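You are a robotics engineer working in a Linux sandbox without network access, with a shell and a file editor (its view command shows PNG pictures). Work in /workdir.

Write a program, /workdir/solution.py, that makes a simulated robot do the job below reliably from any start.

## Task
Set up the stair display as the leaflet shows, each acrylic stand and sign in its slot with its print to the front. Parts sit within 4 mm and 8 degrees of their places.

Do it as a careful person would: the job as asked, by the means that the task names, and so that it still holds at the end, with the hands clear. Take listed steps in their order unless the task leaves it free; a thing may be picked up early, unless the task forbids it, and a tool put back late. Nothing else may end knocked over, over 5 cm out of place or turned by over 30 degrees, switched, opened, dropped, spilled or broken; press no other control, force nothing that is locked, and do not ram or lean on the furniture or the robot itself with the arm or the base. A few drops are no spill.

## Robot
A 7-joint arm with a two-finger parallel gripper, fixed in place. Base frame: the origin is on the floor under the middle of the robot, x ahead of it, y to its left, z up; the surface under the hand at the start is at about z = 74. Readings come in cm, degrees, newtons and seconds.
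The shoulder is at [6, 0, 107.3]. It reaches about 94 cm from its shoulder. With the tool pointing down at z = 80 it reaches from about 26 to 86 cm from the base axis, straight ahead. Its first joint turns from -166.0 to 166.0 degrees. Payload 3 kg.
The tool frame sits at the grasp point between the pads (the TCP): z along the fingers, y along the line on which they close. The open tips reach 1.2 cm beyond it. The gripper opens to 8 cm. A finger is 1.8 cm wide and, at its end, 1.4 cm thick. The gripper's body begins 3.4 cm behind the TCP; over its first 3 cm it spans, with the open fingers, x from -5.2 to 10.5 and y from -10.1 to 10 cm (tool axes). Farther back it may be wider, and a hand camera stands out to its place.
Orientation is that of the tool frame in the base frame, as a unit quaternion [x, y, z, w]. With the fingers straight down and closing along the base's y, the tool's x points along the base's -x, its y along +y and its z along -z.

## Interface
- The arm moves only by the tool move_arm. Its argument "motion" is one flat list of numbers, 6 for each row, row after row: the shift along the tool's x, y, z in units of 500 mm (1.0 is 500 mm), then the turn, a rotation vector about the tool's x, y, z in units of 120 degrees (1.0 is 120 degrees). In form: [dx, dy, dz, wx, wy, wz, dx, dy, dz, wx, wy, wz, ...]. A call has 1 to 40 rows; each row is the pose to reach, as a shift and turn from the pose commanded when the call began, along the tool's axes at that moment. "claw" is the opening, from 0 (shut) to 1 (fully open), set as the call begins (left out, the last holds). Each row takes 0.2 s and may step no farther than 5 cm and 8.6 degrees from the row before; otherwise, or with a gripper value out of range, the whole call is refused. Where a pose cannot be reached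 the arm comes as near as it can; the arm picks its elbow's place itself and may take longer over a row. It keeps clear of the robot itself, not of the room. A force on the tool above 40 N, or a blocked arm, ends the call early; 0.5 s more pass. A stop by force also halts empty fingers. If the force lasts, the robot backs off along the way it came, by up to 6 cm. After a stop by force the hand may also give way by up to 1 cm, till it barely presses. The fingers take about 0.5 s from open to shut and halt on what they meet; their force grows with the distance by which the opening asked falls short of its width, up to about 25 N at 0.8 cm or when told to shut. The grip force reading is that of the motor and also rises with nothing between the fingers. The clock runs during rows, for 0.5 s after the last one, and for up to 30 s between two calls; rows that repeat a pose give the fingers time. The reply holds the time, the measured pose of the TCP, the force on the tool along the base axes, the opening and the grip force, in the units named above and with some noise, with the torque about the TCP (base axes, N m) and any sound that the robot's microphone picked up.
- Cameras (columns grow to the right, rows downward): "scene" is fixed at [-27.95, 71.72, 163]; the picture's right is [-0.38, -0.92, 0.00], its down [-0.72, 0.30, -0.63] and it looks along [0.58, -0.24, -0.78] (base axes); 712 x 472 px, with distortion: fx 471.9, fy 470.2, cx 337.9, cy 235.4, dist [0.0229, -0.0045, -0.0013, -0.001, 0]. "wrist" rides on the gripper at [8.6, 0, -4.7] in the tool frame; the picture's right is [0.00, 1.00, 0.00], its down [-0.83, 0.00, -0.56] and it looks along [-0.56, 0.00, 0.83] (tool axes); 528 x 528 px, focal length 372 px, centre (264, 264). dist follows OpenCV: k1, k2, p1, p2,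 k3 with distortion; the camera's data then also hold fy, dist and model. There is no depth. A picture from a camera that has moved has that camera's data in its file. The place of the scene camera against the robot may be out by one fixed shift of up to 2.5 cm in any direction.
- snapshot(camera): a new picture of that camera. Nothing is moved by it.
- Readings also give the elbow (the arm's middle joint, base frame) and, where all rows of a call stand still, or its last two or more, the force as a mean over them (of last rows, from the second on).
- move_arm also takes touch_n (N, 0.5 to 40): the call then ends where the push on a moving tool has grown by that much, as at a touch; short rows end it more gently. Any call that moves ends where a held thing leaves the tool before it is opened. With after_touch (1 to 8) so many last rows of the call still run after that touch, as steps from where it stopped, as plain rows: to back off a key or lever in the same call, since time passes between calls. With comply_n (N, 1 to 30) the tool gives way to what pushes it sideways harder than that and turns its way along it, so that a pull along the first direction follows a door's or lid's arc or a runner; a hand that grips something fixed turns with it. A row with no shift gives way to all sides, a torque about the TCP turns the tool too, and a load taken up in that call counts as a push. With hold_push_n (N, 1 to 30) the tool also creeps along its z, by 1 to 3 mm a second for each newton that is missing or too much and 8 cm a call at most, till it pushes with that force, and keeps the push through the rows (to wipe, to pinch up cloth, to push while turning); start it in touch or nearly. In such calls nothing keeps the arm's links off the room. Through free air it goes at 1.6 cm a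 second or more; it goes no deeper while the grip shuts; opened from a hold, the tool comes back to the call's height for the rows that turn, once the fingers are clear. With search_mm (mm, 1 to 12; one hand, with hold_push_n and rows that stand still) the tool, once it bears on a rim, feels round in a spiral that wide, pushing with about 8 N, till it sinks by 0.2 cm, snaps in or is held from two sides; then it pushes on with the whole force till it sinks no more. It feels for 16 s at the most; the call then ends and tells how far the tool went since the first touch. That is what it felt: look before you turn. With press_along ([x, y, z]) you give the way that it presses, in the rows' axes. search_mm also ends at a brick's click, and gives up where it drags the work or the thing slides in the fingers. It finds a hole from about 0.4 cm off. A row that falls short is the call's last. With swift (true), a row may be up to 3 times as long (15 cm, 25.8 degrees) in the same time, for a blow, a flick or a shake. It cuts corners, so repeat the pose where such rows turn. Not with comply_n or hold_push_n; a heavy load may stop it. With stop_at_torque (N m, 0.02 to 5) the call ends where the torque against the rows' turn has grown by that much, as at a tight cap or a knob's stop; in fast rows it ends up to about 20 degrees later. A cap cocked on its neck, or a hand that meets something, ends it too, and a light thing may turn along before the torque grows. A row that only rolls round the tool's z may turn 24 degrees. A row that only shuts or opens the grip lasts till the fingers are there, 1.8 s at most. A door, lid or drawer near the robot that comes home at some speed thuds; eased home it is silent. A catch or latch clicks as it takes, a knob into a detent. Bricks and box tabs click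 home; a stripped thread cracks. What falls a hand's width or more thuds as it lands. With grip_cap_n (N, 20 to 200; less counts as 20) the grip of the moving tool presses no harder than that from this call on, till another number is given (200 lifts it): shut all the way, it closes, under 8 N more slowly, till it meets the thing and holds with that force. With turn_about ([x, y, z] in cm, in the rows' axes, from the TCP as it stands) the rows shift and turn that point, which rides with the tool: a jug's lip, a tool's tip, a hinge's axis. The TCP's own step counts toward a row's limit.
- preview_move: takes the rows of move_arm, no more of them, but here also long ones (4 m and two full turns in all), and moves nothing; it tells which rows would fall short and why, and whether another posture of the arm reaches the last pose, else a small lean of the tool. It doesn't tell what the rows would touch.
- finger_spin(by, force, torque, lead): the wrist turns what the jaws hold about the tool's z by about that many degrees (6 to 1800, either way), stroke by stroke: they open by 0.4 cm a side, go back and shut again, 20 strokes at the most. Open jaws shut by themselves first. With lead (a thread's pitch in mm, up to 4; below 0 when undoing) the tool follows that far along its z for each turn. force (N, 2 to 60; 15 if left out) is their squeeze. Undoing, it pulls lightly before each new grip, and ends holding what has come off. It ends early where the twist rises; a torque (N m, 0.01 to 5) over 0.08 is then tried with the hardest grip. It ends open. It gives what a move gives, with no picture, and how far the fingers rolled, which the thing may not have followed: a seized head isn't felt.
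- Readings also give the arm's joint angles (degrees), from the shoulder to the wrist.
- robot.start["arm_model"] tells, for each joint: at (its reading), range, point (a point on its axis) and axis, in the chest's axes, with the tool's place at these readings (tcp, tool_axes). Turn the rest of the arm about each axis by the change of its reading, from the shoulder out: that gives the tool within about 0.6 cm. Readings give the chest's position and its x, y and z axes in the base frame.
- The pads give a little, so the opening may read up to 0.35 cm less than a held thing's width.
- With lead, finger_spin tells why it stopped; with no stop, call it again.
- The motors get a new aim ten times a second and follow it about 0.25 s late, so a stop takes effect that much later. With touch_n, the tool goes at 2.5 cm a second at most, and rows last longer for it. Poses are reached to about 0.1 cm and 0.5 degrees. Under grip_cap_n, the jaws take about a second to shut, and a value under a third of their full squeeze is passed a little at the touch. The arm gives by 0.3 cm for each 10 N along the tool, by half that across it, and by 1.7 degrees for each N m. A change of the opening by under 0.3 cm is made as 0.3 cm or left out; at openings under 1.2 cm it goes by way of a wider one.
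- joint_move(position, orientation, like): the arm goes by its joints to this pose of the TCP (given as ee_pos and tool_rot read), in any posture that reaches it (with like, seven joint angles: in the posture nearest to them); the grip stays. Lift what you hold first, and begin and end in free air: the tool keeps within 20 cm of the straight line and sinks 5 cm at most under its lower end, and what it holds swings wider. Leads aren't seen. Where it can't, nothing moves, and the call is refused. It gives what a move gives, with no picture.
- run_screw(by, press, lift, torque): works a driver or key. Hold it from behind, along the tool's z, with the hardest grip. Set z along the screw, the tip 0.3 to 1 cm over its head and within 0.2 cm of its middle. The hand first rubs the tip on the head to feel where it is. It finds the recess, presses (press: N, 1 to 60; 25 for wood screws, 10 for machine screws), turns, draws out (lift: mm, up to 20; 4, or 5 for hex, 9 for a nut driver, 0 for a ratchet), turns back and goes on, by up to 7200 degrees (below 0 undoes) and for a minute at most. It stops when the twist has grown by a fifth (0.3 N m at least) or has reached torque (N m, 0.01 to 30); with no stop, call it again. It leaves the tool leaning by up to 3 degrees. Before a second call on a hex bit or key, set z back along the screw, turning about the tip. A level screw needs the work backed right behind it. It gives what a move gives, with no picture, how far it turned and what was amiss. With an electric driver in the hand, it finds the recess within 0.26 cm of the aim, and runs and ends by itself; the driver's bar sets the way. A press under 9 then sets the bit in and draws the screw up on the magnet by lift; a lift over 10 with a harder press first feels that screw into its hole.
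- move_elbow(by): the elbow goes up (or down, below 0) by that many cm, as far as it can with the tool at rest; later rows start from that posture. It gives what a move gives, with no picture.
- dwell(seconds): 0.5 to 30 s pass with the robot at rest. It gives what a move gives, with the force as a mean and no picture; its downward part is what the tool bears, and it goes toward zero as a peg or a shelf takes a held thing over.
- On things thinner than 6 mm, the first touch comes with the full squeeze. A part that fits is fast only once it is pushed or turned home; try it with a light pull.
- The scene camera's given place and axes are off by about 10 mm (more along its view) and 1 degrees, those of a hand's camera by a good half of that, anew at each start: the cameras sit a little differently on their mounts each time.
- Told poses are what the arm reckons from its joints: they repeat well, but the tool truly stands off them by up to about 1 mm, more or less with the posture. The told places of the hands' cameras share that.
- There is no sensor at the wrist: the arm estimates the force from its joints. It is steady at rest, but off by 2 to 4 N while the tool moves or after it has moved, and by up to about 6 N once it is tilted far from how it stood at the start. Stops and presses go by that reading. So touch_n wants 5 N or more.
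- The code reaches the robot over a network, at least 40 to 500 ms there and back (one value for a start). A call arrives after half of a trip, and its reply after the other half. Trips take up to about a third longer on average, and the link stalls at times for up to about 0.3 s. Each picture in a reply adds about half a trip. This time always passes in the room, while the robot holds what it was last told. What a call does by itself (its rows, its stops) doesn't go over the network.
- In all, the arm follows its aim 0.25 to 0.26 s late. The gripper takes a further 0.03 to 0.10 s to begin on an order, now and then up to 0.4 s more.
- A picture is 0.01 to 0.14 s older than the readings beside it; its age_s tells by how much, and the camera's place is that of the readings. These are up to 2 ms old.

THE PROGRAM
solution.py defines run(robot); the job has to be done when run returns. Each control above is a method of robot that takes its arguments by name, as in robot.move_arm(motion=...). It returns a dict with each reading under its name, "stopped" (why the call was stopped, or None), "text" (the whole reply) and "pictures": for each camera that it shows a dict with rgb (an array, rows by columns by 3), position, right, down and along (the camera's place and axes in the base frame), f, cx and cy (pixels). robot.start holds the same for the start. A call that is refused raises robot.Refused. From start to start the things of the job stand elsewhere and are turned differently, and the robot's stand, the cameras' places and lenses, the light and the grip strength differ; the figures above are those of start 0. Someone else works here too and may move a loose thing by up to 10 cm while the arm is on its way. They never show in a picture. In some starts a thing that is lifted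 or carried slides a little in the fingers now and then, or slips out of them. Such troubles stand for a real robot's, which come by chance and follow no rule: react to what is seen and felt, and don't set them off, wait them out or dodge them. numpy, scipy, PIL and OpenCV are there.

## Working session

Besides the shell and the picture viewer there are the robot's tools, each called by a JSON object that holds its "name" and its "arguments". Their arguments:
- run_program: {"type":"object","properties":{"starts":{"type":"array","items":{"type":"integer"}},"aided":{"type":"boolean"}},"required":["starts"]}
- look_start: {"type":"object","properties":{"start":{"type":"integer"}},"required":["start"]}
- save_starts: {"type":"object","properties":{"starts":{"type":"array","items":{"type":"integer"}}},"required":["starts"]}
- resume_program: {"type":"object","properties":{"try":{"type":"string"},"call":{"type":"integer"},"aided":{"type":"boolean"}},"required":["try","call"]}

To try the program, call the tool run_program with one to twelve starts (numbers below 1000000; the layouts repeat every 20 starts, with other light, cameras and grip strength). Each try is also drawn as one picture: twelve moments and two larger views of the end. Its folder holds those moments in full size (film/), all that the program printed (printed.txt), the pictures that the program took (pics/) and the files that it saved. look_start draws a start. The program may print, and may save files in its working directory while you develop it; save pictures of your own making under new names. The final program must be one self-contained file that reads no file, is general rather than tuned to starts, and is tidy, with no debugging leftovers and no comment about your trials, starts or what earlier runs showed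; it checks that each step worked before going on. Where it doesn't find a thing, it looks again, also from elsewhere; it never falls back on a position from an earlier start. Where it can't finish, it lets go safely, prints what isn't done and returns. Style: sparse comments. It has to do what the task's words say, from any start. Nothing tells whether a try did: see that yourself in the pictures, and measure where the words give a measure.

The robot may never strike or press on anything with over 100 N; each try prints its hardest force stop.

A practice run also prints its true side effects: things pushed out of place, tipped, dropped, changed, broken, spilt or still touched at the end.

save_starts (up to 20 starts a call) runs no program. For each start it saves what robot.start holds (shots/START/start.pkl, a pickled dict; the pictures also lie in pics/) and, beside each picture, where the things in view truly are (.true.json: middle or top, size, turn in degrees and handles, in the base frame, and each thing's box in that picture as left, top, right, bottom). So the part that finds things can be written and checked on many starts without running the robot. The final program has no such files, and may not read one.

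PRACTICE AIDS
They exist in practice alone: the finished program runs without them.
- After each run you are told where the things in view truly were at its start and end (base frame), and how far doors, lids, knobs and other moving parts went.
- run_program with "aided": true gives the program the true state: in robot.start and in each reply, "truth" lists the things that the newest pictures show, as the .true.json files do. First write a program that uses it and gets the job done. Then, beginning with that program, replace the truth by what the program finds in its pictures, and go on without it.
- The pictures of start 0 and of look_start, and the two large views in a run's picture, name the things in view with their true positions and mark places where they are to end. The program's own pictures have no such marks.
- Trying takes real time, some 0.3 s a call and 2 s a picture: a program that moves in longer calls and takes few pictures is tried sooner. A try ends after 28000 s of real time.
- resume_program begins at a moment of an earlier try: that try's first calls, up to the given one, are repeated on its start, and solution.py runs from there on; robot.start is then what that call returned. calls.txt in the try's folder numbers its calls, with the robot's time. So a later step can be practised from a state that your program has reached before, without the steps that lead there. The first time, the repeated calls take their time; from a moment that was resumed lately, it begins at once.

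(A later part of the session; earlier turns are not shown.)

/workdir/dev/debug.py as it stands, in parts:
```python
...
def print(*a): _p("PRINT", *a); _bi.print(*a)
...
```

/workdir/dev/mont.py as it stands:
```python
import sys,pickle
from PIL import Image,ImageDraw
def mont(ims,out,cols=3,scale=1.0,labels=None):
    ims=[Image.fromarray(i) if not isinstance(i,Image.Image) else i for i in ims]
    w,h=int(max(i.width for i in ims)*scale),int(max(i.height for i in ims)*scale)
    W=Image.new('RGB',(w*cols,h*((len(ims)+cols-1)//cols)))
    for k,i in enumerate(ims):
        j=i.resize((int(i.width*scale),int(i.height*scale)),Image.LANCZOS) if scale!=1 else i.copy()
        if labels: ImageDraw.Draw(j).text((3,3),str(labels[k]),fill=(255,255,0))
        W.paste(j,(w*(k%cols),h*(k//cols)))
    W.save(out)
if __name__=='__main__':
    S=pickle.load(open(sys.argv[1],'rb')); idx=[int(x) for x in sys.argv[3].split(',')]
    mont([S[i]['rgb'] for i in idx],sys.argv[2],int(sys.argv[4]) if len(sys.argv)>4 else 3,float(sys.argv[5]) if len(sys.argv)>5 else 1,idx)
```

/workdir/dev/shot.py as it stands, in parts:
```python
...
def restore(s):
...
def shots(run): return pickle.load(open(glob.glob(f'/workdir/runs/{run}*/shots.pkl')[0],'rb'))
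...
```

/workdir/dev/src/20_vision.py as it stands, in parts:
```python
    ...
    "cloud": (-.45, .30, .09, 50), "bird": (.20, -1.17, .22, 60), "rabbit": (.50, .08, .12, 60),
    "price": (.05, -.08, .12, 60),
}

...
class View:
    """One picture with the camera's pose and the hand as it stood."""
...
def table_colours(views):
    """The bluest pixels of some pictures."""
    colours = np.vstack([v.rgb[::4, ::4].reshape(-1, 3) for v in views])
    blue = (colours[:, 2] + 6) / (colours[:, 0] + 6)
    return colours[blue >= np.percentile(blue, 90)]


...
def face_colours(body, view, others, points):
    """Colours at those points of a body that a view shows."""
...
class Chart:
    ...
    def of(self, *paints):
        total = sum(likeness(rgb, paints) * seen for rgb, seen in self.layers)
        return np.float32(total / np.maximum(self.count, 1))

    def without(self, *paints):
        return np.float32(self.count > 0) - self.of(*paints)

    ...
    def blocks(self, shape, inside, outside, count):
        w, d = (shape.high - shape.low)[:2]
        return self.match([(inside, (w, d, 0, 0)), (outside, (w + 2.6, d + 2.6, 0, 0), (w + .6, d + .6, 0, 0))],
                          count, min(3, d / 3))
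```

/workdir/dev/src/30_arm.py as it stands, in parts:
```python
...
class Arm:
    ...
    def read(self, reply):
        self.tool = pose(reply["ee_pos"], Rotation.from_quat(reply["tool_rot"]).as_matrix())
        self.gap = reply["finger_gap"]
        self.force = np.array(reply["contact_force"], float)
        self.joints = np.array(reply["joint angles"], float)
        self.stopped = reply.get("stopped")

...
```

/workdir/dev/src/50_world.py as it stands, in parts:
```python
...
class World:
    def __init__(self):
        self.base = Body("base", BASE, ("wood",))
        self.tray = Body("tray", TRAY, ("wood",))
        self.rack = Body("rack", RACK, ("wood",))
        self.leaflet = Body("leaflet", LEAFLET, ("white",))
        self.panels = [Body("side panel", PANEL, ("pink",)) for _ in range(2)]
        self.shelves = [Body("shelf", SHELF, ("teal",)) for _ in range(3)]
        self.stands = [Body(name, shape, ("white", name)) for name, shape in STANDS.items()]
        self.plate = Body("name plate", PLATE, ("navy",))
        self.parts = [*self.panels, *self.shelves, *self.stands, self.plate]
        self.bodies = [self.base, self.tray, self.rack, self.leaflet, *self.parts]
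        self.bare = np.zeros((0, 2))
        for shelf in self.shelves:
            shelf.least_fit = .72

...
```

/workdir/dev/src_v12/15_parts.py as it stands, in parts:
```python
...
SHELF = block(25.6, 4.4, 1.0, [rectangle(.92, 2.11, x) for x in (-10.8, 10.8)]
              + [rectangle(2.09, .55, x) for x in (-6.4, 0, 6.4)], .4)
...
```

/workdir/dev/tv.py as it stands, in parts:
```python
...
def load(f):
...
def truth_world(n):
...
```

```bash
cd /workdir && cat dev/src/60_hand* dev/src/70_find*
```

```text
# ---------------------------------------------------------------- moving about and looking

class Trouble(Exception):
    """A step did not work; what is known of the things has been brought up to date."""


class Dropped(Trouble):
    pass


class Relief:
    """Heights of the known things, widened by a margin."""

    def __init__(self, points):
        self.height = np.full((300, 300), TABLE)
        np.maximum.at(self.height, self.cells(points), points[:, 2])
        self.height = maximum_filter(self.height, 5)

    @staticmethod
    def cells(points):
        return tuple(np.moveaxis(np.clip(points[..., :2] + 150, 0, 299).astype(int), -1, 0))

    def lift(self, tools, points):
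        """How far each pose has to rise for the hand, with these points on it, to pass over everything."""
        tools = np.array(tools)
        ring = np.array([(0, 0, -7), (5, 0, -4), (-5, 0, -4), (0, 5, -4), (0, -5, -4)])
        points = np.concatenate([points @ tools[:, :3, :3].transpose(0, 2, 1) + tools[:, None, :3, 3],
                                 (forearm_balls(tools)[:, :, None] + ring).reshape(len(tools), -1, 3)], 1)
        return np.maximum((self.height[self.cells(points)] + 1.8 - points[..., 2]).max(1), 0)


class Hand:
    """The arm with its camera, moving among the known things."""

    def __init__(self, robot, world):
        self.robot, self.world, self.arm = robot, world, Arm(robot)
        self.camera = inv(self.arm.tool) @ View(robot.start["pictures"]["wrist"]).told
        self.mount, self.balance = np.eye(4), np.ones(3)
        self.held, self.hold, self.grip = None, None, None

    def snap(self):
        view = View(self.robot.snapshot(camera="wrist")["pictures"]["wrist"], self.mount, self.balance)
        view.tool = view.told @ inv(self.camera)
        view.hand = [Body("finger", FINGER, ("black",), view.tool @ turn(Z, a) @ shift(0, self.arm.gap / 2, 0))
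                     for a in (0, 180)]
        if self.held:
            self.held.T = view.tool @ inv(self.hold)
        return view

    def bulk(self, gap):
        points = hand_points(gap)
        return np.vstack([points, apply(inv(self.hold), self.held.shape.points[::7])]) if self.held else points

    def relief(self):
        return Relief(self.world.points(self.held))

    def above(self, T, gap):
        return shift(0, 0, self.relief().lift([T], self.bulk(gap))[0]) @ T

    def route(self, A, B, gap, q7=None):
        """Straight up, over whatever is in the way, and straight down."""
        path = swing(A, B, q7)
        z = np.array([T[2, 3] for T in path])
        high = z + self.relief().lift(path, self.bulk(gap))
        high = (high - .4 * abs(np.arange(len(z)) - np.arange(len(z))[:, None])).max(1)
        high = np.minimum(np.maximum.accumulate(high), np.maximum.accumulate(high[::-1])[::-1])
        return [shift(0, 0, h - T[2, 3]) @ T for T, h in zip(path, high)]

    def run(self, poses, gap=None, **options):
        reached = self.arm.run(poses, gap, **options)
        if self.held:
            self.held.T = self.arm.tool @ inv(self.hold)
            if self.arm.gap < self.grip.width - .3 - .1 * self.grip.width or "left the tool" in (self.arm.stopped or ""):
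                raise Dropped(f"the {self.held.name} slipped out of the fingers")
        return reached

    def line(self, T, step=2.0, **options):
        return self.run(paced([self.arm.aim, T], step, step), **options)

    def travel(self, T, gap=None):
        start = self.arm.aim
        path = self.route(start, T, max(self.arm.gap, gap or 0), self.arm.joints[6])
        legs = [([start, path[0]], 2.5), (path, 3.2 if self.held else 4.5), ([path[-1], T], 1.4)]
        rows = [row for leg, step in legs if max(apart(leg[0], leg[-1])) > .05 for row in paced(leg, step, 1.6)]
        if not self.run(rows + [T], gap):
            blocked = self.arm.stopped
            self.line(shift(0, 0, 3) @ self.arm.aim)
            raise Trouble(f"the arm did not get there ({blocked})")

    def look(self, target, distance, elevation, bearing=None, unlike=()):
        """A view of a point, from near the bearing if one is given, and from none like those in unlike."""
        bearings, tips = np.meshgrid(np.arange(0, 360, 15) + (bearing or 0), (0, -10, -20, -30, 10))
        bearings, tips = bearings.ravel(), tips.ravel()
        cameras = [pose(target) @ turn(Z, b - 90) @ turn(X, -90 - elevation - tip) @ turn(Z, 180) @ shift(0, 0, -distance)
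                   for b, tip in zip(bearings, tips)]
        tools = np.array(cameras) @ inv(self.camera @ self.mount)
        lift = self.relief().lift(tools, self.bulk(8))
        tools[:, 2, 3] += lift
        cost = strain(tools) + (lift / 3) ** 2 + (tips / 8) ** 2 + [apart(T, self.arm.aim)[1] / 200 for T in tools]
        if bearing is not None:
            cost += (wrap(bearings - bearing) / 12) ** 2
        for view in unlike:
            cost += (np.clip(85 - abs(wrap(bearings - view.bearing)), 0, None) / 25) ** 2
        for i in np.argsort(cost)[:min(4, np.isfinite(cost).sum())]:
            try:
                self.travel(tools[i], None if self.held else 8)
            except Dropped:
                raise
            except Trouble:
                continue
            view = self.snap()
            view.bearing = bearings[i]
            return view
        raise Trouble("no place to look from")


# ---------------------------------------------------------------- finding things

STILL = (.07, .07, .03, .05, .05, .2)
NUDGED = (.4, .4, .04, .05, .05, 1.2)
SHIFTED = (1.5, 1.5, .04, .05, .05, 4)


def polar(bearing, radius):
    return np.array([SHOULDER[0], SHOULDER[1], TABLE]) + rot(np.radians(bearing) * Z) @ (radius, 0, 0)


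def bearing_of(point):
    return np.degrees(np.arctan2(point[1] - SHOULDER[1], point[0] - SHOULDER[0]))


def upright_frame(body):
    """A frame at a body's middle with z up and x along the body."""
    return level(pose(body.middle, body.T[:3, :3]), body.middle[2])


class Finder:
    def __init__(self, hand, world):
        self.hand, self.world = hand, world

    def refit(self, body, views, *sigmas, least=.45):
        """Fits a body with all that rides on it, and takes the result if it is good. False if it is not there."""
        group = self.world.group(body)
        found = least_move(group, views, self.world.known(*group), upright_frame(body), sigmas or (STILL, NUDGED))
        hidden = found.count < 15
        if found.quality >= least and not hidden:
            self.world.move(body, found.move)
        return found.quality >= least or hidden

    def detect(self, body, guesses, views, sigma=(.8, .8, .25, .3, .3, 2.5), least=.42):
        """Puts a body, with what rides on it, at the guess that fits the pictures best."""
        was = body.T
        riders = [(b, inv(was) @ b.T) for b in self.world.group(body)] if was is not None else [(body, np.eye(4))]
        others = self.world.known(*[b for b, _ in riders])
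        best, most = None, least - .12
        for T in guesses:
            centre = apply(T, body.shape.middle)[None]
            near = sorted(views, key=lambda v: np.linalg.norm(v.project(centre) - (264, 220)))[:2]
            found = fit([b.at(T @ local) for b, local in riders], near[:1 + (body.shape is LEAFLET)], others,
                        upright_frame(body.at(T)), sigma)
            if found.quality > most and found.first > least and found.count > 40:
                best, most = found.move @ T, found.quality
        if best is not None:
            for b, local in riders:
                b.T = best @ local
        return best is not None

    def guesses(self, body, views, centre, reach):
        low, high = centre[:2] - reach, centre[:2] + reach
        if body.shape is LEAFLET:
            chart = Chart(views, TABLE + 1, low, high)
            white, other = chart.of("white"), chart.without("white")
            found = chart.match([(white, (41, 2, 0, 1.3)), (other, (41, 1.5, 0, -1)), (chart.of("table"), (44, 3, 0, -2)),
                                 (other, (49, 2, 0, 1), (44, 2, 0, 1))], 4, 5, 360)
            return [T @ turn(X, 60) for T in found]
        chart = Chart(views, TABLE + np.ptp(body.shape.corners[:, 2]), low, high)
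        free = chart.free_of([b for b in self.world.known(body) if b.host is None])
        if body.shape is SHELF:
            return chart.blocks(SHELF, free * chart.of("teal"), chart.without("teal"), 3)
        inside = free * np.minimum(chart.of("wood") + .8 * chart.without("wood", "table"), 1)
        found = chart.blocks(body.shape, inside, chart.of("table", "pink") + .3 * chart.without("wood", "table", "pink"), 4)
        return [T @ turn(Z, a) for T in found for a in (0, 180)]

    def table_bearing(self):
        scene = View(self.hand.robot.start["pictures"]["scene"])
        points = np.array([polar(b, r) for b in range(-130, 131, 3) for r in range(45, 90, 3)])
        pixels = scene.project(points)
        colours = scene.colours(pixels[None])[0] * gain_for(table_colours([scene]), "table")
        weight = (likeness(colours, ("table", "teal")) > .5) * scene.within(pixels)
        return bearing_of(weight @ points / weight.sum()) if weight.any() else 0.0

    def survey(self):
        hand, world = self.hand, self.world
        middle = self.table_bearing()
        hand.line(shift(0, 0, max(0, 112 - hand.arm.aim[2, 3])) @ hand.arm.aim, 4)
        views, missing = [], [world.base, world.leaflet, world.tray, *world.shelves, world.rack]
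        for bearings, radius in (((-39, -13, 13, 39), 69), ((64, -64), 64), ((-52, -26, 0, 26, 52), 78), ((90, -90), 60)):
            views += [hand.look(polar(middle + b, radius), 54, 68, middle + b) for b in bearings]
            missing = self.spot(missing, views)
            if not missing:
                break
        else:
            raise Trouble("could not find the " + ", ".join(b.name for b in missing))
        near = []
        for distance, elevation in ((34, 62), (26, 78), (30, 60), (24, 70)):
            near.append(hand.look(world.base.T[:3, 3], distance, elevation, unlike=near))
        for doubt in (1, .25):
            hand.mount, world.base.T = calibrate(world.base, views + near, hand.mount, doubt)
        for body in (world.leaflet, world.tray, world.rack, *world.shelves):
            self.refit(body, views + near, (.6, .6, .3, .3, .3, 1.5), least=.3)
            if body is not world.leaflet:
                world.move(body, level(body.T, TABLE + np.ptp(body.shape.corners[:, 2])) @ inv(body.T))
        chart = Chart(views, TABLE, (-95, -95), (100, 95))
        cells = np.argwhere(cv2.blur(chart.of("table"), (29, 29))[::4, ::4] > .62)
        world.bare = chart.low + 2 * cells
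        self.identify()
        self.orient_panels()

    def spot(self, missing, views):
        """Looks for things in the survey's pictures; gives back those not found."""
        world = self.world

        def detect(body):
            return self.detect(body, self.guesses(body, views, polar(0, 0), 104), views)

        if world.base in missing:
            self.balance(views, table_colours(views), "table")
            if not self.detect(world.base, self.guesses(world.base, views, polar(0, 0), 104), views, (1, 1, .6, 1, 1, 2.5)):
                return missing
            top = np.mgrid[-8:8:.5, -6:6:.5, :1].reshape(3, -1).T
            self.balance(views, np.vstack([face_colours(world.base, v, [], top) for v in views]), "wood")
            for doubt in (1, .4):
                self.hand.mount, world.base.T = calibrate(world.base, views, self.hand.mount, doubt)
        left = []
        for body in missing:
            if body is world.tray:
                body.T = np.eye(4)
                world.plate.sit(next(s for s in world.seats(world.plate) if s.slot == "tray"))
                for k, part in enumerate(world.stands):
                    part.sit(next(s for s in world.seats(part) if s.slot == ("tray", k)))
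            if body is world.rack:
                body.T = np.eye(4)
                for side, part in zip((-1, 1), world.panels):
                    part.sit(next(s for s in world.seats(part) if s.slot == ("rack", side)))
            if body is not world.base and not detect(body):
                for b in world.group(body):
                    b.T = None
                left.append(body)
        return left

    def balance(self, views, colours, paint):
        gain = gain_for(colours, paint)
        self.hand.balance = self.hand.balance * gain
        for v in views:
            v.rgb = v.rgb * gain

    def identify(self):
        """Tells the stands in the tray apart by their prints."""
        world = self.world
        seats = [p.seat for p in world.stands]
        points = np.mgrid[-.9:1:.2, 2.4:4.3:.2, .25:.26].reshape(3, -1).T
        score = np.zeros((9, 9))
        for distance, elevation, side in ((30, 52, 0), (28, 48, 25), (28, 48, -25)):
            view = self.hand.look(apply(world.tray.T, np.array([0, -3, 2])), distance, elevation,
                                  heading(world.tray.T) + 90 + side)
            self.refit(world.tray, [view], NUDGED, least=.3)
            for k, there in enumerate(world.stands):
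                colours = face_colours(there, view, [], points)
                score[:, k] += [likeness(colours, p.paints[1:]).sum() / len(points) for p in world.stands]
            parts, places = linear_sum_assignment(-score)
            if score[parts, places].min() > .2:
                break
        for part, k in zip(world.stands, places):
            part.sit(seats[k])

    def orient_panels(self):
        world = self.world
        views = [self.hand.look(apply(world.rack.T, 3 * Z), 32, 62, bearing_of(world.rack.middle))]
        for part in world.panels:
            ways = [s for s in world.seats(part) if s.slot == part.seat.slot]
            part.sit(max(ways, key=lambda s: fit([part.at(s.T)], views, world.known(part), s.T, np.full(6, .3)).quality))
        self.refit(world.rack, views, NUDGED, least=.3)

    def locate(self, body, view):
        """Brings the pose of a body, and of what it stands in, up to date. True if it has hardly moved."""
        root, was = body.root, body.T
        seen = self.refit(root, [view], least=root.least_fit) or self.refit(root, [view], SHIFTED, least=.72)
        if not seen:
            self.relocate(root)
        steady = apart(was, body.T)[0] < .4 and apart(was, body.T)[1] < 2
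        if steady and not seen:
            root.least_fit *= .8
        return steady and seen

    def relocate(self, body):
        """Finds a body again that is no longer where it was."""
        views = []
        for distance in (42, 46, 36):
            views.append(self.hand.look(body.middle, distance, 75, unlike=views))
            if body in self.world.parts and body.shape is not SHELF:
                break
            guesses = [body.T] + self.guesses(body, views, body.middle, 40)
            if distance == 36:
                guesses += [shift(x, y, 0) @ body.T for x in range(-10, 11, 4) for y in range(-10, 11, 4)]
            if self.detect(body, guesses, views, (1.2, 1.2, .1, .1, .1, 4), .55):
                return
        if body not in self.world.parts:
            raise Trouble(f"the {body.name} is not where it was")
        self.search(body, body.middle, views)

    def search(self, part, centre, views=()):
        """Finds a part that has fallen, however it lies."""
        hand, world = self.hand, self.world
        part.T = part.seat = part.host = None
        part.doubts = 0.0
        views, target = list(views), np.array([centre[0], centre[1], TABLE + 3])
        reach = 14 + part.shape.radius / 2
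        for attempt in range(3):
            size = 24 + part.shape.radius
            for distance, elevation in ((size + 8 * attempt, 72), (size + 8 * attempt, 55), (size, 55 - 8 * attempt)):
                views.append(hand.look(target, distance, elevation, unlike=views[-2:]))
            for body in world.known(world.leaflet):
                if body.host is None:
                    self.refit(body, views[-3:])
            T, quality = self.pose_from(part, views[-5:], target, reach + 9 * attempt)
            if T is None:
                continue
            target = apply(T, part.shape.middle)
            close = []
            for elevation in (70, 50):
                close.append(hand.look(target, 15 + part.shape.radius, elevation, unlike=close))
            views += close
            T, quality = self.pose_from(part, views[-5:], target, 4, [T])
            if T is not None and quality > .42:
                part.T = T
                self.settle(part)
                return
        raise Trouble(f"the {part.name} is not to be seen")

    def pose_from(self, part, views, centre, reach, guesses=()):
        others = self.world.known(part)
        evidence = [Evidence(v, part.paints, others) for v in views]
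        places = seeds(evidence, centre, reach)
        levels = np.array([TABLE] + [b.corners[:, 2].max() for b in others if b.shape in (BASE, TRAY, SHELF)])
        found = [T for T, _ in silhouette_search(part.shape, evidence, places, levels)] if places else []
        found += [s.T for s in self.world.seats(part) if any(np.linalg.norm(part.at(s.T).middle - p) < 3 for p in places)]
        best, most = None, .25
        middle = part.shape.middle
        for T in [*guesses, *found]:
            for flip in (0, 180):
                guess = part.at(T @ shift(*middle) @ turn(Y, flip) @ shift(*-middle))
                result = fit([guess], views, others, upright_frame(guess), np.r_[.3, .3, .3, np.ones(3) * 20 / part.shape.radius])
                guess.T = result.move @ guess.T
                quality = result.quality * min(1, result.count / 60)
                if part.shape not in (PANEL, SHELF):
                    front, back = (printed_share(guess, views, others, side) for side in (1, -1))
                    quality -= .2 * (front is not None and front < .1) + .2 * (back is not None and back > .1)
                if quality > most:
                    best, most = guess.T, quality
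        return best, most

    def settle(self, part):
        """Takes a part as seated, or as lying flat, where it is that near to it."""
        world = self.world
        if part.shape is SHELF and part.T[2, 2] < 0:
            part.T = part.T @ shift(0, 0, -1) @ turn(X, 180)
        for seat in world.seats(part):
            if np.linalg.norm(part.corners - part.at(seat.T).corners, axis=1).max() < .4:
                part.sit(seat)
                return
        if abs(part.T[2, 2]) > np.cos(np.radians(15 / part.shape.radius)):
            centre = part.middle
            for host in [None] + [b for b in world.known(part) if b.shape in (BASE, TRAY, RACK, SHELF)]:
                z = (host.corners[:, 2].max() if host else TABLE) + np.ptp(part.shape.corners[:, 2]) / 2
                if abs(z - centre[2]) < .2 and (not host or host.shape.distance(apply(inv(host.T), centre[None] - .7 * Z)) < .1):
                    flat = level(part.T, z) @ turn(X, 180 * (part.T[2, 2] < 0))
                    part.T = pose((centre[0], centre[1], z), flat[:3, :3]) @ shift(*-part.shape.middle)
```

```bash
cd /workdir && cat dev/src/80_job* dev/debug.py dev/t23.py dev/sum.sh
```

```text
# ---------------------------------------------------------------- the job

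# In the leaflet's order: what goes in, and the slots that it may go in.
GOALS = ([("side panel", [("groove", -1), ("groove", 1)])] * 2
         + [("shelf", [("step", k)]) for k in range(3)]
         + [(ROWS[k][j], [("shelf", k, j)]) for k, order in ((2, (0, 1, 2)), (1, (0, 1, 2)), (0, (0, 2, 1))) for j in order]
         + [("name plate", ["front"])])


class Job:
    def __init__(self, robot):
        self.world = World()
        self.hand = Hand(robot, self.world)
        self.arm = self.hand.arm
        self.finder = Finder(self.hand, self.world)
        self.failures = [0] * len(GOALS)

    def unfinished(self):
        left = []
        for i, (name, slots) in enumerate(GOALS):
            done = sum(bool(p and p.seat.proper) for p in map(self.world.holder, slots))
            if done <= GOALS[:i].count(GOALS[i]):
                left.append(i)
        return left

    def work(self):
        self.finder.survey()
        for _ in range(3):
            while self.advance():
                pass
            if self.inspect():
                break

    def advance(self):
        """Tries the next step that is open and not given up; False if there is none."""
        left = self.unfinished()
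        for i in left:
            waits = any(GOALS[k][0] in ("side panel", "shelf") and GOALS[k] != GOALS[i] for k in left if k < i)
            if self.failures[i] < 10 and not waits:
                self.failures[i] += 1
                try:
                    self.install(*GOALS[i])
                except Trouble as trouble:
                    print(f"{GOALS[i][0]}: {trouble}")
                    self.recover(trouble)
                return True
        return False

    def recover(self, trouble):
        hand = self.hand
        for _ in range(3):
            try:
                if isinstance(trouble, Dropped):
                    part, centre = hand.held, hand.held.middle
                    hand.held = part.T = None
                    hand.line(shift(0, 0, 8) @ self.arm.aim)
                    self.finder.search(part, centre)
                elif hand.held:
                    self.set_down()
                    self.finder.locate(self.world.base, hand.look(self.world.base.middle, 36, 70))
                return
            except Trouble as further:
                print(further)
                trouble = further

    def install(self, name, slots):
        world = self.world
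        parts = [p for p in world.parts if p.name == name and not (p.seat and p.seat.proper)]
        for part in parts:
            if part.T is None:
                self.finder.search(part, world.base.middle)

        def goals(part):
            return [s for s in world.seats(part) if s.proper and s.slot in slots]

        for ways in (world.steps, world.detours):
            steps = sorted([s for p in parts for s in ways(p, goals(p))], key=lambda s: s.cost)
            step = next((s for s in steps[:12] if self.within_reach(s)), None)
            if step:
                break
        else:
            raise Trouble("no way to grip it")
        self.pick(step)
        self.put(step.seat, step.release)
        self.check(step.part)

    def within_reach(self, step):
        grip = GRIPS[step.part.shape][step.grip]
        pick, put = step.part.T @ step.take @ grip.tool, step.seat.T @ step.release @ grip.tool
        path = [*self.hand.route(self.arm.aim, pick, 8, self.arm.joints[6]), *[pick] * 4, *self.hand.route(pick, put, 8), put]
        return self.arm.can_follow(path)

    def opening(self, part, T, width):
        """The widest useful opening that the things round a tool pose leave room for."""
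        gaps = np.clip(width + np.array([1.6, 1.2, .9, .7, .55]), 1.3, 8)
        room = clearance(np.array([T] * len(gaps)), gaps, self.world.points(part), part.corners[:, 2].min())
        return gaps[np.argmax(room >= min(.45, room.max() - .03))]

    def pick(self, step):
        hand, arm, part = self.hand, self.arm, step.part
        grip, planned = GRIPS[part.shape][step.grip], part.T
        reach = step.take @ grip.tool
        gap = self.opening(part, part.T @ reach, grip.width)
        for _ in range(3):
            T = hand.above(part.T @ reach, gap)
            top = max(b.corners[:, 2].max() for b in self.world.group(part.root))
            hand.travel(shift(0, 0, max(0, top + 3.5 - T[2, 3])) @ T, gap)
            view = hand.snap()
            steady = self.finder.locate(part, view)
            if apart(planned, part.T)[0] > 1 or apart(planned, part.T)[1] > 4:
                raise Trouble("it has been moved")
            if steady:
                break
        if part.host and not self.finder.refit(part, [view], (.04, .04, .04, .5, .5, .3), least=.25):
            self.finder.search(part, part.middle)
            raise Trouble("it was not in its slot")
        T = part.T @ reach
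        hand.line(shift(0, 0, arm.aim[2, 3] - T[2, 3]) @ T)
        thin = grip.flat and part.shape is not SHELF
        if hand.line(shift(0, 0, .4 * thin) @ T, .5, touch_n=8) and thin and not hand.line(shift(0, 0, -.15) @ T, .1, touch_n=5):
            hand.line(shift(0, 0, .04) @ arm.aim)
        reached = arm.tool[2, 3] - T[2, 3] < .3
        if not reached or not -.4 < arm.grip(0) - grip.width < .3:
            part.doubts = part.doubts + 1.5 * np.array([max(apart(g.tool, grip.tool) * np.array([1, .1])) < 1.2
                                                        for g in GRIPS[part.shape]])
            arm.grip(gap)
            hand.line(hand.above(arm.aim, gap))
            raise Trouble("the grip missed" if reached else "something is in the fingers' way")
        error = inv(T) @ arm.tool
        hand.held, hand.grip = part, grip
        hand.hold = grip.tool @ pose(error[:3, 3] * (1, 0, 1), rot(rotvec(error) * Y))
        part.seat = part.host = None
        part.doubts = 0.0
        hand.line(shift(0, 0, 1.5) @ arm.aim, .6)

    def see_held(self, view):
        """Corrects how the part sits in the fingers; it may have slid."""
        hand = self.hand
        part, across = hand.held, view.tool[:3, 1]
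        up = unit(Z - across * across[2])
        frame = pose(view.tool[:3, 3], np.array([np.cross(across, up), across, up]).T)
        loose = 3 if hand.grip.flat and part.shape is not SHELF else 1
        sigmas = (.05 * loose, .04, .05, .4, loose, .4), (.06 * loose, .04, .4, .4, 2, .4), (.3 * loose, .05, .6, .6, 8, .6)
        found = least_move([part], [view], self.world.known(part), frame, sigmas)
        if found.quality > .45:
            part.T = found.move @ part.T
            hand.hold = inv(part.T) @ view.tool

    def put(self, seat, release):
        hand, arm, part = self.hand, self.arm, self.hand.held
        entry = seat.depth - release[1, 3]
        nudges = [(0, 0), (0, 0), (.14, 0), (-.14, 0), (0, .12), (0, -.12)]

        def tool(height):
            return shift(0, 0, height) @ seat.T @ release @ hand.hold

        def steady():
            view = hand.snap()
            self.see_held(view)
            return not seat.host or self.finder.locate(seat.host, view)

        for _ in range(4):
            hand.travel(hand.above(tool(entry), arm.gap))
            if not steady():
                continue
            while nudges:
                height = arm.aim[2, 3] - tool(0)[2, 3]
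                hand.line(tool(height))
                if not entry + .6 < height < entry + 2:
                    if not hand.line(tool(entry + 1), .5, touch_n=8):
                        raise Trouble("something is in the way")
                    if not steady():
                        break
                off = pose(rot(np.radians(heading(seat.T)) * Z) @ (*nudges.pop(0), 0))
                hand.line(off @ tool(entry + .45), .5)
                if self.insert(off @ tool(0), entry, .12 * (entry == seat.depth)):
                    self.let_go()
                    part.sit(seat)
                    return
                hand.line(shift(0, 0, .5) @ arm.aim, .5)
            else:
                raise Trouble("it does not go in")
        raise Trouble("its place is not clear to see")

    def insert(self, goal, entry, beyond):
        """Lowers the part by touch; True if it went far enough in to be let go."""
        arm, left = self.arm, np.inf
        for force in (7, 10, 13, 13):
            through = self.hand.line(shift(0, 0, goal[2, 3] - beyond - arm.aim[2, 3]) @ arm.aim, .16, touch_n=force)
            left, before = arm.tool[2, 3] - goal[2, 3], left
            if through or left < .15 or left > before - .05:
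                break
        return left < min(entry - .36, .55) or not entry

    def let_go(self):
        hand, part = self.hand, self.hand.held
        gap = self.opening(part, self.arm.tool, hand.grip.width)
        hand.held = None
        self.arm.grip(gap)
        hand.line(shift(0, 0, 1) @ hand.above(self.arm.aim, gap), 1.5)

    def set_down(self):
        """Puts what the hand holds in the handiest safe place."""
        world, part = self.world, self.hand.held
        wanted = np.array([g is self.hand.grip for g in GRIPS[part.shape]])
        seats = [s for s in world.seats(part) if not s.proper] + world.table_seats(part)
        costs = [world.costs(part, s.T, world.points(part), wanted).min() + apart(s.T, part.T)[1] / 90 for s in seats]
        if not np.isfinite(min(costs, default=np.inf)):
            raise Trouble(f"no place for the {part.name}")
        seat = seats[np.argmin(costs)]
        self.put(seat, world.releases(part, seat)[0][1])
        self.check(part)

    def fault(self, part, views):
        """How a seated part is off: None if it sits well, 'high' if it has to go farther in, 'hidden' or 'lost'."""
        seat = part.seat
        there = part.at(seat.T)
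        others = self.world.known(*self.world.group(part))
        frame = upright_frame(there)
        sigma = np.array([.05, .05, .06, .7, .7, .4]) * (1 if seat.host else 4)
        best = least_move([there], views, others, frame, (sigma, sigma * (2, 2, 7, 4, 3, 4)))
        if best.count < 15:
            return "hidden"
        move, most = best.move, best.quality + .04
        half = {PANEL: 7.8, SHELF: 10.8, PLATE: 5}.get(part.shape)
        for end in (-half, half) if half and seat.host else ():
            # One end may rest on the rim.
            foot = frame @ shift(end, 0, there.corners[:, 2].min() - frame[2, 3])
            tipped = foot @ turn(Y, np.degrees(seat.depth / (2 * end))) @ inv(foot)
            found = fit([part.at(tipped @ there.T)], views, others, frame, sigma * (2, 1, 2, 2, 1, 2))
            if found.quality > most:
                move, most = found.move @ tipped, found.quality
        if most < .42:
            return "lost"
        high = seat.host and (apply(move, there.corners) - there.corners)[:, 2].max() > .25
        if high or not seat.host:
            part.T = move @ there.T
        return "high" if high else None

    def check(self, part):
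        """Makes sure that a part sits in its seat, pressing it home if need be."""
        hand, finder = self.hand, self.finder
        views = [hand.snap()]
        for attempt in range(4):
            if attempt or part.shape is PANEL:
                views = [hand.look(part.middle, 17 + part.shape.radius, 55, self.front_of(part))] + views[:attempt == 1]
            if part.host:
                finder.refit(part.root, views)
            fault = self.fault(part, views)
            if fault is None or attempt and fault == "hidden":
                if part.host:
                    part.sit(part.seat)
                else:
                    part.seat = None
                    finder.settle(part)
                return
            if fault == "high" and attempt in (1, 2):
                self.press(part)
            elif attempt:
                break
        finder.search(part, part.middle)
        if not part.seat:
            raise Trouble("it did not stay in its slot")

    def front_of(self, part):
        """The bearing from which to look at a seated part's face."""
        bearing = heading(part.T) + 90
        if part.shape is PANEL:
            return bearing + 180 * (abs(wrap(bearing - bearing_of(part.middle))) > 90)
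        return heading(part.root.T) + 90 if part.host else None

    def press(self, part):
        hand, seated = self.hand, part.at(part.seat.T)
        top = part.shape.high[1]
        spots = {SHELF: [(-8.7, 0, 0), (8.7, 0, 0)], PANEL: [(-.2, 7.6, 0), (5, top, 0)]}.get(part.shape, [(0, top, 0)])
        for spot in np.array(spots, float):
            point = apply(part.T, spot)
            point[2] = apply(seated.T, spot)[2]
            tools = np.array([pose(point) @ turn(Z, heading(seated.T) + a) @ turn(Y, t) @ DOWN @ shift(0, 0, -1.2)
                              for a in range(0, 360, 90) for t in (0, 15, -15)])
            room = clearance(tools, [0] * len(tools), self.world.points(part))
            cost = strain(tools) + np.where(room > .1, 3 * (1 - room), np.inf) + 9 * (1 + tools[:, 2, 2])
            if np.isfinite(cost.min()):
                T = tools[cost.argmin()]
                above = shift(0, 0, 1) @ hand.above(T, 0)
                hand.travel(above, 0)
                hand.line(shift(0, 0, -.1) @ T, .25, touch_n=10)
                hand.line(above)

    def inspect(self):
        """Looks the whole display over; True if all that was put in is still in place."""
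        world, base = self.world, self.world.base
        centre = apply(base.T, np.array([0, 0, 6]))
        views = [self.hand.look(centre, 34, 52, heading(base.T) + 90)]
        views.append(self.hand.look(centre, 34, 65, unlike=views))
        self.finder.refit(base, views)
        before = self.unfinished()
        for part in world.parts:
            if part.seat and part.seat.proper and self.fault(part, views):
                try:
                    self.check(part)
                except Trouble as trouble:
                    print(f"{part.name}: {trouble}")
        return self.unfinished() == before

    def withdraw(self):
        hand, arm = self.hand, self.arm
        if hand.held:
            hand.line(shift(0, 0, TABLE - hand.held.corners[:, 2].min()) @ arm.aim, .5, touch_n=6)
            self.let_go()
        hand.line(shift(0, 0, max(0, 104 - arm.aim[2, 3])) @ arm.aim)


def run(robot):
    job = Job(robot)
    for stage in (job.work, job.withdraw):
        try:
            stage()
        except (Trouble, robot.Refused) as trouble:
            print(trouble)
    left = [GOALS[i][0] for i in job.unfinished()]
    print("Not in place: " + ", ".join(left) if left else "The display is set up.")


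# ---- development only
import pickle as _pk, time as _tm, traceback as _tb, builtins as _bi
_log = open("log.txt", "w", buffering=1); _shots = []; _state = {"clock": 0, "calls": 0, "truth": None}
def _p(*a): _bi.print(f"[{_state['calls']} {_state['clock']:.0f}s p{len(_shots)}]", *a, file=_log)
def print(*a): _p("PRINT", *a); _bi.print(*a)
def _f(T): return f"{T[:3,3].round(2)} {np.degrees(rotvec(T)).round(1)}"
def _wrap(cls, name, post=None, pre=None):
    old = getattr(cls, name)
    def new(self, *a, **k):
        if pre: pre(self, *a, **k)
        r = old(self, *a, **k)
        if post: post(self, r, *a, **k)
        return r
    setattr(cls, name, new)
class _Robot:
    def __init__(s, r): s.r = r; s.start = r.start; s.Refused = r.Refused
    def __getattr__(s, n):
        def call(**k):
            o = getattr(s.r, n)(**k); _state["calls"] += 1; _state["clock"] = o.get("clock", _state["clock"])
            if n == "snapshot": _state["truth"] = o.get("truth"); _state["pic"] = o["pictures"]
            if n == "preview_move" and "fall short" in o["text"]: _p("preview", o["text"][:260])
            if o.get("stopped") or "heard" in o.get("text", ""): _p("  stop:", (o.get("stopped") or "")[:60], [l for l in o["text"].split("\n") if "heard" in l], o.get("ee_pos"), o.get("contact_force"), o.get("finger_gap"))
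            return o
        return call
def _snap(self, v):
    w = self.world
    _shots.append(dict(pic=_state["pic"]["wrist"], mount=self.mount, balance=self.balance, tool=v.tool, gap=self.arm.gap, truth=_state["truth"], call=_state["calls"],
        poses=[b.T for b in w.bodies], held=w.bodies.index(self.held) if self.held else None,
        seats=[(p.seat.slot, p.seat.proper, p.seat.local) if p.seat else None for p in w.parts]))
    if not _state["truth"] is None and self.held:
        t = min([t for t in _state["truth"] if self.held.name.split()[-1] in t["name"]] or [None], key=lambda t: t and np.linalg.norm(t["centre"] - self.held.middle))
        if t: _p("  held truth-est", (t["centre"] - self.held.middle).round(2), "tilt", t["tilt"])
_wrap(Hand, "snap", _snap)
_fit = least_move
def least_move(bodies, views, others, frame, sigma):
    r = _fit(bodies, views, others, frame, sigma)
    if _state.get("quiet", 0) == 0: _p(f"  fit {bodies[0].name}+{len(bodies)-1} v{len(views)} q{r.quality:.2f}/{r.first:.2f} n{r.count}", _f(inv(frame) @ r.move @ frame))
    return r
def _quiet(cls, name):
    old = getattr(cls, name)
    def new(*a, **k):
        _state["quiet"] = _state.get("quiet", 0) + 1
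        try: return old(*a, **k)
        finally: _state["quiet"] -= 1
    setattr(cls, name, new)
for _n in ("survey", "detect", "pose_from"): _quiet(Finder, _n)
_wrap(Finder, "survey", lambda s, r: _p("survey mount", _f(s.hand.mount), "base", _f(s.world.base.T), "bare", len(s.world.bare), [p.seat.slot[1] for p in s.world.stands]))
_wrap(Finder, "detect", lambda s, r, b, *a, **k: _p("detect", b.name, r and _f(b.T)))
_wrap(Finder, "pose_from", lambda s, r, b, *a, **k: _p("pose_from", b.name, r[0] is not None and _f(r[0] @ shift(*b.shape.middle)), round(r[1], 2)))
def _step(s, st):
    g = GRIPS[st.part.shape][st.grip]; A, B = st.part.T @ st.take @ g.tool, st.seat.T @ st.release @ g.tool
    _p(f"STEP {st.part.name} c{st.cost:.1f} w{g.width:.1f} tcp{g.tool[:3,3].round(1)} tilt{np.degrees(np.arccos(min(1,-A[2,2]))):.0f}/{np.degrees(np.arccos(min(1,-B[2,2]))):.0f} -> {st.seat.slot} {st.seat.proper} rel{st.release[1,3]:.1f}/{np.degrees(rotvec(st.release)[0]):.0f}")
_wrap(Job, "pick", lambda s, r, st: _p("  picked gap", s.arm.gap, "q", s.arm.joints.round()), _step)
_wrap(Job, "insert", lambda s, r, goal, entry, beyond: _p("  insert", r, "left", round(s.arm.tool[2, 3] - goal[2, 3], 2), "of", round(entry, 2), "off", (inv(goal) @ s.arm.tool)[:2, 3].round(2), s.arm.force))
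_wrap(Job, "fault", lambda s, r, p, v: r and _p("  fault", p.name, r))
_wrap(Job, "press", None, lambda s, p: _p("PRESS", p.name))
_wrap(Job, "inspect", None, lambda s: _p("INSPECT"))
_wrap(Finder, "search", lambda s, r, p, *a: _p("found", p.name, _f(p.T @ shift(*p.shape.middle)), p.seat and p.seat.slot, [t for t in _state["truth"] or [] if p.name.split()[-1] in t["name"] and np.linalg.norm(t["centre"] - p.middle) < 8]), lambda s, p, c, *a: _p("SEARCH", p.name, np.round(c, 1)))
_run = run
def run(robot):
    t = _tm.time()
    try: _run(_Robot(robot))
    except Exception: _p(_tb.format_exc()); _bi.print(_tb.format_exc()[-600:])
    for s in _shots: s["pic"] = dict(s["pic"], rgb=cv2.imencode(".png", s["pic"]["rgb"])[1])
    _pk.dump(_shots, open("shots.pkl", "wb")); _p("real", round(_tm.time() - t), "cpu", round(_tm.process_time()))
exec(open('/workdir/dev/shot.py').read())
class FakeHand:
    held=None
    def __init__(s): s.mount=np.eye(4); s.balance=np.ones(3)
for run in sys.argv[1:]:
    S=shots(run)[:4]; n=int(run.split('start')[1])%20; tw=truth_world(n); o=[]
    for g in ((1,1,1),(1.13,1,.87),(.87,1,1.13),(.6,.6,.6),(1.3,1.3,1.3)):
        V=[restore(s)[0] for s in S]
        for v in V: v.rgb=np.clip(v.rgb*np.float32(g),0,255)
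        w=World(); h=FakeHand(); F=Finder(h,w)
        left=F.spot([w.base,w.leaflet,w.tray,*w.shelves,w.rack],V)
        e=max([apart(a.T,b.T)[0]+apart(a.T,b.T)[1]/10 for a,b in ((w.base,tw.base),(w.tray,tw.tray)) if a.T is not None]+[0])
        o.append(f"{[b.name for b in left]} {e:.1f}")
    print(run,*o,sep=' | ')
#!/bin/bash
# sum.sh batch : one line per try with all that was not smooth
for d in /workdir/runs/$1_*; do echo "== $(basename $d) $(tail -1 $d/log.txt)"; cat $d/log.txt | awk '/STEP/{s=$5" "$6} /insert False/{n++} /insert True/{if(n)printf "%s: %d misses; ", s, n; n=0} /PRESS|SEARCH|PRINT|Traceback|fault|detect/{ if (($4!="PRINT"||$5!="The")&&!($3=="p4]"&&$6!="False")) {gsub(/\[[^]]*\]$/,""); printf "%s %s %s %s %s %s %s; ", $3,$4,$5,$6,$7,$8,$9}}' | sed 's/  */ /g' | cut -c1-${2:-700}; echo; done
```

```bash
cd /workdir && cat dev/shot.py && ls runs/ | tail -20 && cat > dev/t24.py <<'EOF'
exec(open('/workdir/dev/shot.py').read())
import glob
for d in sorted(glob.glob('/workdir/runs/01[123]_*')):
    run=d.split('/')[-1]
    S=shots(run)[:4]; n=int(run.split('start')[1])%20; tw=truth_world(n)
    V=[restore(s)[0] for s in S]
    out=[]
    for b,top in ((tw.shelves[0],np.mgrid[-9:9:.5,1:1.8:.4,:1]),(tw.base,np.mgrid[-8:8:.5, -6:6:.5, :1])):
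        c=np.vstack([face_colours(b,v,[],top.reshape(3,-1).T) for v in V])
        out.append(np.median(c,0).round() if len(c) else None)
    print(run,*out,np.median(table_colours(V),0), S[-1]['balance'])
EOF
python3 dev/t24.py
```

```text
# python3 dev/shot.py run out idx,idx [scale] [cols] [crop x0,y0,x1,y1]
exec(open('/workdir/dev/tv.py').read())
def restore(s):
    pic=dict(s['pic'],rgb=cv2.imdecode(s['pic']['rgb'],1)); v=View(pic,s['mount'],s['balance']); v.tool=s['tool']; v.bearing=0
    v.hand=[Body("finger", FINGER, ("black",), v.tool @ turn(Z, a) @ shift(0, s['gap'] / 2, 0)) for a in (0, 180)]
    w=World()
    for b,T in zip(w.bodies,s['poses']): b.T=T
    for p,st in zip(w.parts,s['seats']):
        if st:
            slot=st[0]; k=slot if slot is None or isinstance(slot,str) else slot[0]
            host={'groove':w.base,'step':w.base,'front':w.base,'tray':w.tray,'rack':w.rack,None:None}.get(k) if k!='shelf' else w.holder(('step',slot[1]))
            p.seat=Seat(slot,st[1],host,st[2],1.0); p.host=host
    return v,w
def shots(run): return pickle.load(open(glob.glob(f'/workdir/runs/{run}*/shots.pkl')[0],'rb'))
if sys.argv[0].endswith('shot.py'):
    S=shots(sys.argv[1]); idx=[int(i) for i in sys.argv[3].split(',')]
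    sc=float(sys.argv[4]) if len(sys.argv)>4 else 1; cols=int(sys.argv[5]) if len(sys.argv)>5 else 2
    ims=[]
    for i in idx:
        v,w=restore(S[i-1]); im=overlay(v,w.known() if not sys.argv[2].startswith('raw') else [],scale=sc)
        if len(sys.argv)>6:
            x0,y0,x1,y1=[int(float(a)*sc) for a in sys.argv[6].split(',')]; im=im[y0:y1,x0:x1]
        ims.append(im)
    mont(ims,'/workdir/v/'+sys.argv[2]+'.png',cols,1,idx)
007_start4
007_start5
007_start7
007_start8
008_start2
009_start2
010_start2
011_start2
012_start0
012_start30
012_start36
012_start8
013_start41
013_start43
013_start44
013_start48
013_start49
013_start51
013_start54
013_start58
011_start2 [155. 203. 197.] [159. 137. 106.] [ 84. 108. 132.] [1. 1. 1.]
012_start0 [178. 224. 220.] [188. 151. 119.] [103. 126. 156.] [1. 1. 1.]
012_start30 [158. 197. 188.] [152. 127.  99.] [ 83. 102. 123.] [1. 1. 1.]
012_start36 [170. 205. 189.] [182. 144. 105.] [ 99. 116. 134.] [1. 1. 1.]
012_start8 [213. 241. 238.] [209. 175. 141.] [119. 142. 169.] [1. 1. 1.]
013_start41 [168. 232. 240.] [172. 159. 135.] [ 92. 126. 163.] [1. 1. 1.]
013_start43 [140. 184. 183.] [152. 125.  99.] [ 86. 108. 137.] [1. 1. 1.]
013_start44 [143. 180. 182.] [150. 125. 100.] [ 82. 101. 129.] [1. 1. 1.]
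013_start48 [149. 190. 182.] [172. 145. 114.] [ 85. 106. 128.] [1. 1. 1.]
013_start49 [162. 196. 190.] [167. 136. 106.] [ 89. 105. 128.] [1. 1. 1.]
013_start51 [149. 184. 175.] [166. 136. 104.] [ 92. 111. 133.] [1. 1. 1.]
013_start54 [173. 212. 203.] [175. 142. 109.] [ 96. 114. 138.] [1. 1. 1.]
013_start58 [163. 206. 196.] [161. 133. 100.] [ 92. 113. 137.] [1. 1. 1.]
```

```bash
cd /workdir && python3 - <<'EOF'
import re
p='dev/src/20_vision.py'; s=open(p).read()
s=s.replace('''    "price": (.05, -.08, .12, 60),
''','''    "price": (.05, -.08, .12, 60), "glaring teal": (-.11, -.08, .06, 225),
''')
open(p,'w').write(s)
p='dev/src/50_world.py'; s=open(p).read()
s=s.replace('SHELF, ("teal",))','SHELF, ("teal", "glaring teal"))')
open(p,'w').write(s)
p='dev/src/70_find.py'; s=open(p).read()
s=s.replace('chart.blocks(SHELF, free * chart.of("teal"), chart.without("teal"), 3)','chart.blocks(SHELF, free * chart.of(*body.paints), chart.without(*body.paints), 3)')
open(p,'w').write(s)
EOF
dev/build.sh; cat dev/tv.py | head -40; sed -i 's/((1,1,1),(1.13,1,.87),(.87,1,1.13),(.6,.6,.6),(1.3,1.3,1.3))/((1,1,1),(1.1,1.1,1.1),(1.2,1.2,1.2),(1.3,1.3,1.3))/' dev/t23.py; time python3 dev/t23.py 012_start8 013_start41 012_start0 013_start54; nproc
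```

```text
1823 solution.py
import sys,pickle,numpy as np,cv2,time
src=''.join(open('/workdir/dev/src/'+f).read() for f in sorted(__import__('os').listdir('/workdir/dev/src')) if f.endswith('.py'))
exec(compile(src,'src','exec'))
sys.path.insert(0,'/workdir/dev')
from mont import mont
def overlay(view,bodies,others=(),scale=2,fitres=None):
    im=cv2.resize(np.clip(view.rgb,0,255).astype(np.uint8),None,fx=scale,fy=scale,interpolation=cv2.INTER_CUBIC)
    for b in bodies:
        p,n,r=visible_edges(view,b,[o for o in (*others,*bodies) if o is not b])
        if not len(p): continue
        sc,ex=edge_scores(view,b.paints,p,n,r,4); q=(sc*np.exp(-(np.clip(ex,-9,9)/1.3)**2)).max(1)
        for u,k in zip(view.project(p),q):
            cv2.circle(im,tuple((((u+.5)*scale-.5)*16).round().astype(int).tolist()),16,(0,255,0) if k>.5 else (255,255,0) if k>.2 else (255,0,0),-1,cv2.LINE_AA,4)
    return im
import glob
def load(f):
    S=pickle.load(open(f,'rb')); t=[t for p in S for t in p['truth'] if t['name']=='display base'][0]
    base=Body('base',BASE,['wood'],pose(np.add(t['centre'],(0,0,1.1)))@turn(Z,t['yaw']))
    V=[View(p) for p in S]
    M=np.mean([inv(p['tool'])@v.told for v,p in zip(V,S)],0); M=pose(M[:3,3],rot(rotvec(M)))
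    for v in V: v.tool=v.told@inv(M)
    m,T,n=calibrate(base,[v for v,p in zip(V,S) if p['tag']=='base' or p is S[1]])
    d=inv(base.T)@T; base.T=T
    for v in V: v.camera=v.told@m
    return S,V,base,m,d
import json
def truth_world(n):
    T=[]
    for f in glob.glob(f'/workdir/shots/{n}/pics/*.true.json'):
        d=json.load(open(f)); d=d if isinstance(d,list) else d.get('things',d)
        T+=[t for t in d if not any(t['name']==u['name'] and t['centre']==u['centre'] for u in T)]
    w=World(); P=lambda t,z: pose((*t['centre'][:2],z))@turn(Z,t['yaw'])
    g=lambda s:[t for t in T if s in t['name']]
    w.base.T=P(g('display base')[0],76.2); w.tray.T=P(g('frog')[0],76)@shift(0,3,0)
    ps=g('panel'); a=P(ps[0],76.2)
    if len(ps)>1: a[:2,3]=np.mean([p['centre'][:2] for p in ps],0)
    else: a=a@shift(0,-3,0)
    w.rack.T=a
    for p,s in zip(w.panels,(-1,1)): p.sit([q for q in w.seats(p) if q.slot==('rack',s)][0])
    for s,t in zip(w.shelves,g('shelf')): s.T=P(t,75)
012_start8 | [] 0.6 | [] 0.6 | ['shelf'] 0.6 | ['shelf', 'shelf', 'shelf'] 0.6
013_start41 | [] 0.4 | [] 0.4 | [] 0.4 | [] 0.4
012_start0 | [] 0.3 | [] 0.3 | [] 0.3 | [] 0.2
013_start54 | [] 0.6 | [] 0.6 | [] 0.6 | [] 0.6
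2
real	1m55.874s
user	2m33.705s
sys	0m2.036s
```

{"name": "save_starts", "arguments": {"starts": [208,228,248,268,288,308,328,348,368,388,408,428,448,468,488,508,528,548,568,588]}}

```text
shots/208: start.pkl, pics/000_scene.true.json, pics/000_wrist.true.json
shots/228: start.pkl, pics/000_scene.true.json, pics/000_wrist.true.json
shots/248: start.pkl, pics/000_scene.true.json, pics/000_wrist.true.json
shots/268: start.pkl, pics/000_scene.true.json, pics/000_wrist.true.json
shots/288: start.pkl, pics/000_scene.true.json, pics/000_wrist.true.json
shots/308: start.pkl, pics/000_scene.true.json, pics/000_wrist.true.json
shots/328: start.pkl, pics/000_scene.true.json, pics/000_wrist.true.json
shots/348: start.pkl, pics/000_scene.true.json, pics/000_wrist.true.json
shots/368: start.pkl, pics/000_scene.true.json, pics/000_wrist.true.json
shots/388: start.pkl, pics/000_scene.true.json, pics/000_wrist.true.json
shots/408: start.pkl, pics/000_scene.true.json, pics/000_wrist.true.json
shots/428: start.pkl, pics/000_scene.true.json, pics/000_wrist.true.json
shots/448: start.pkl, pics/000_scene.true.json, pics/000_wrist.true.json
shots/468: start.pkl, pics/000_scene.true.json, pics/000_wrist.true.json
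shots/488: start.pkl, pics/000_scene.true.json, pics/000_wrist.true.json
shots/508: start.pkl, pics/000_scene.true.json, pics/000_wrist.true.json
shots/528: start.pkl, pics/000_scene.true.json, pics/000_wrist.true.json
shots/548: start.pkl, pics/000_scene.true.json, pics/000_wrist.true.json
shots/568: start.pkl, pics/000_scene.true.json, pics/000_wrist.true.json
shots/588: start.pkl, pics/000_scene.true.json, pics/000_wrist.true.json
```

```bash
cd /workdir && cat > dev/t25.py <<'EOF'
exec(open('/workdir/dev/tv.py').read())
ims=[];ids=[8]+list(range(208,589,20))
for n in ids:
    s=pickle.load(open(f'/workdir/shots/{n}/start.pkl','rb'))
    im=s['pictures']['wrist']['rgb']; v=View(s['pictures']['wrist'])
    g=cv2.cvtColor(im,cv2.COLOR_RGB2GRAY).astype(np.float32)
    print(n,np.median(table_colours([v]),0),np.percentile(im.reshape(-1,3),98,axis=0),'noise',np.median(abs(g-cv2.blur(g,(3,3)))).round(2),'sharp',np.percentile(np.hypot(*np.gradient(g)),99.7).round(1))
    ims.append(cv2.resize(im,(200,200),interpolation=cv2.INTER_AREA))
mont(ims,'/workdir/v/bright.png',7,1,ids)
EOF
python3 dev/t25.py
```

```text
8 [119. 142. 169.] [242. 237. 231.] noise 1.22 sharp 80.0
208 [100. 123. 152.] [205. 196. 193.] noise 1.56 sharp 72.5
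228 [103. 122. 140.] [215. 206. 187.] noise 0.56 sharp 61.1
248 [117. 131. 149.] [254. 231. 211.] noise 1.11 sharp 83.7
268 [ 89. 113. 141.] [200. 201. 200.] noise 0.56 sharp 56.5
288 [100. 130. 161.] [221. 229. 224.] noise 1.0 sharp 94.2
308 [106. 129. 157.] [198. 190. 183.] noise 1.0 sharp 59.1
328 [ 87. 103. 121.] [194. 183. 171.] noise 1.44 sharp 60.1
348 [110. 131. 148.] [232. 224. 208.] noise 0.89 sharp 63.4
368 [ 87. 109. 132.] [197. 203. 195.] noise 0.89 sharp 47.4
388 [ 91. 115. 146.] [198. 201. 201.] noise 1.11 sharp 48.9
408 [103. 125. 150.] [191. 185. 179.] noise 1.33 sharp 59.3
428 [106. 122. 141.] [216. 198. 182.] noise 1.56 sharp 55.0
448 [ 80.  99. 125.] [174. 173. 172.] noise 0.67 sharp 81.2
468 [ 93. 107. 127.] [199. 185. 174.] noise 0.89 sharp 66.8
488 [ 91. 113. 144.] [200. 199. 201.] noise 1.11 sharp 66.7
508 [ 75.  96. 118.] [173. 177. 169.] noise 1.33 sharp 53.8
528 [107. 134. 161.] [232. 231. 226.] noise 1.44 sharp 74.5
548 [ 74.  94. 118.] [156. 159. 155.] noise 1.33 sharp 66.7
568 [ 93. 121. 150.] [205. 212. 209.] noise 0.67 sharp 69.8
588 [126. 148. 168.] [248. 234. 224.] noise 1.22 sharp 93.5
```

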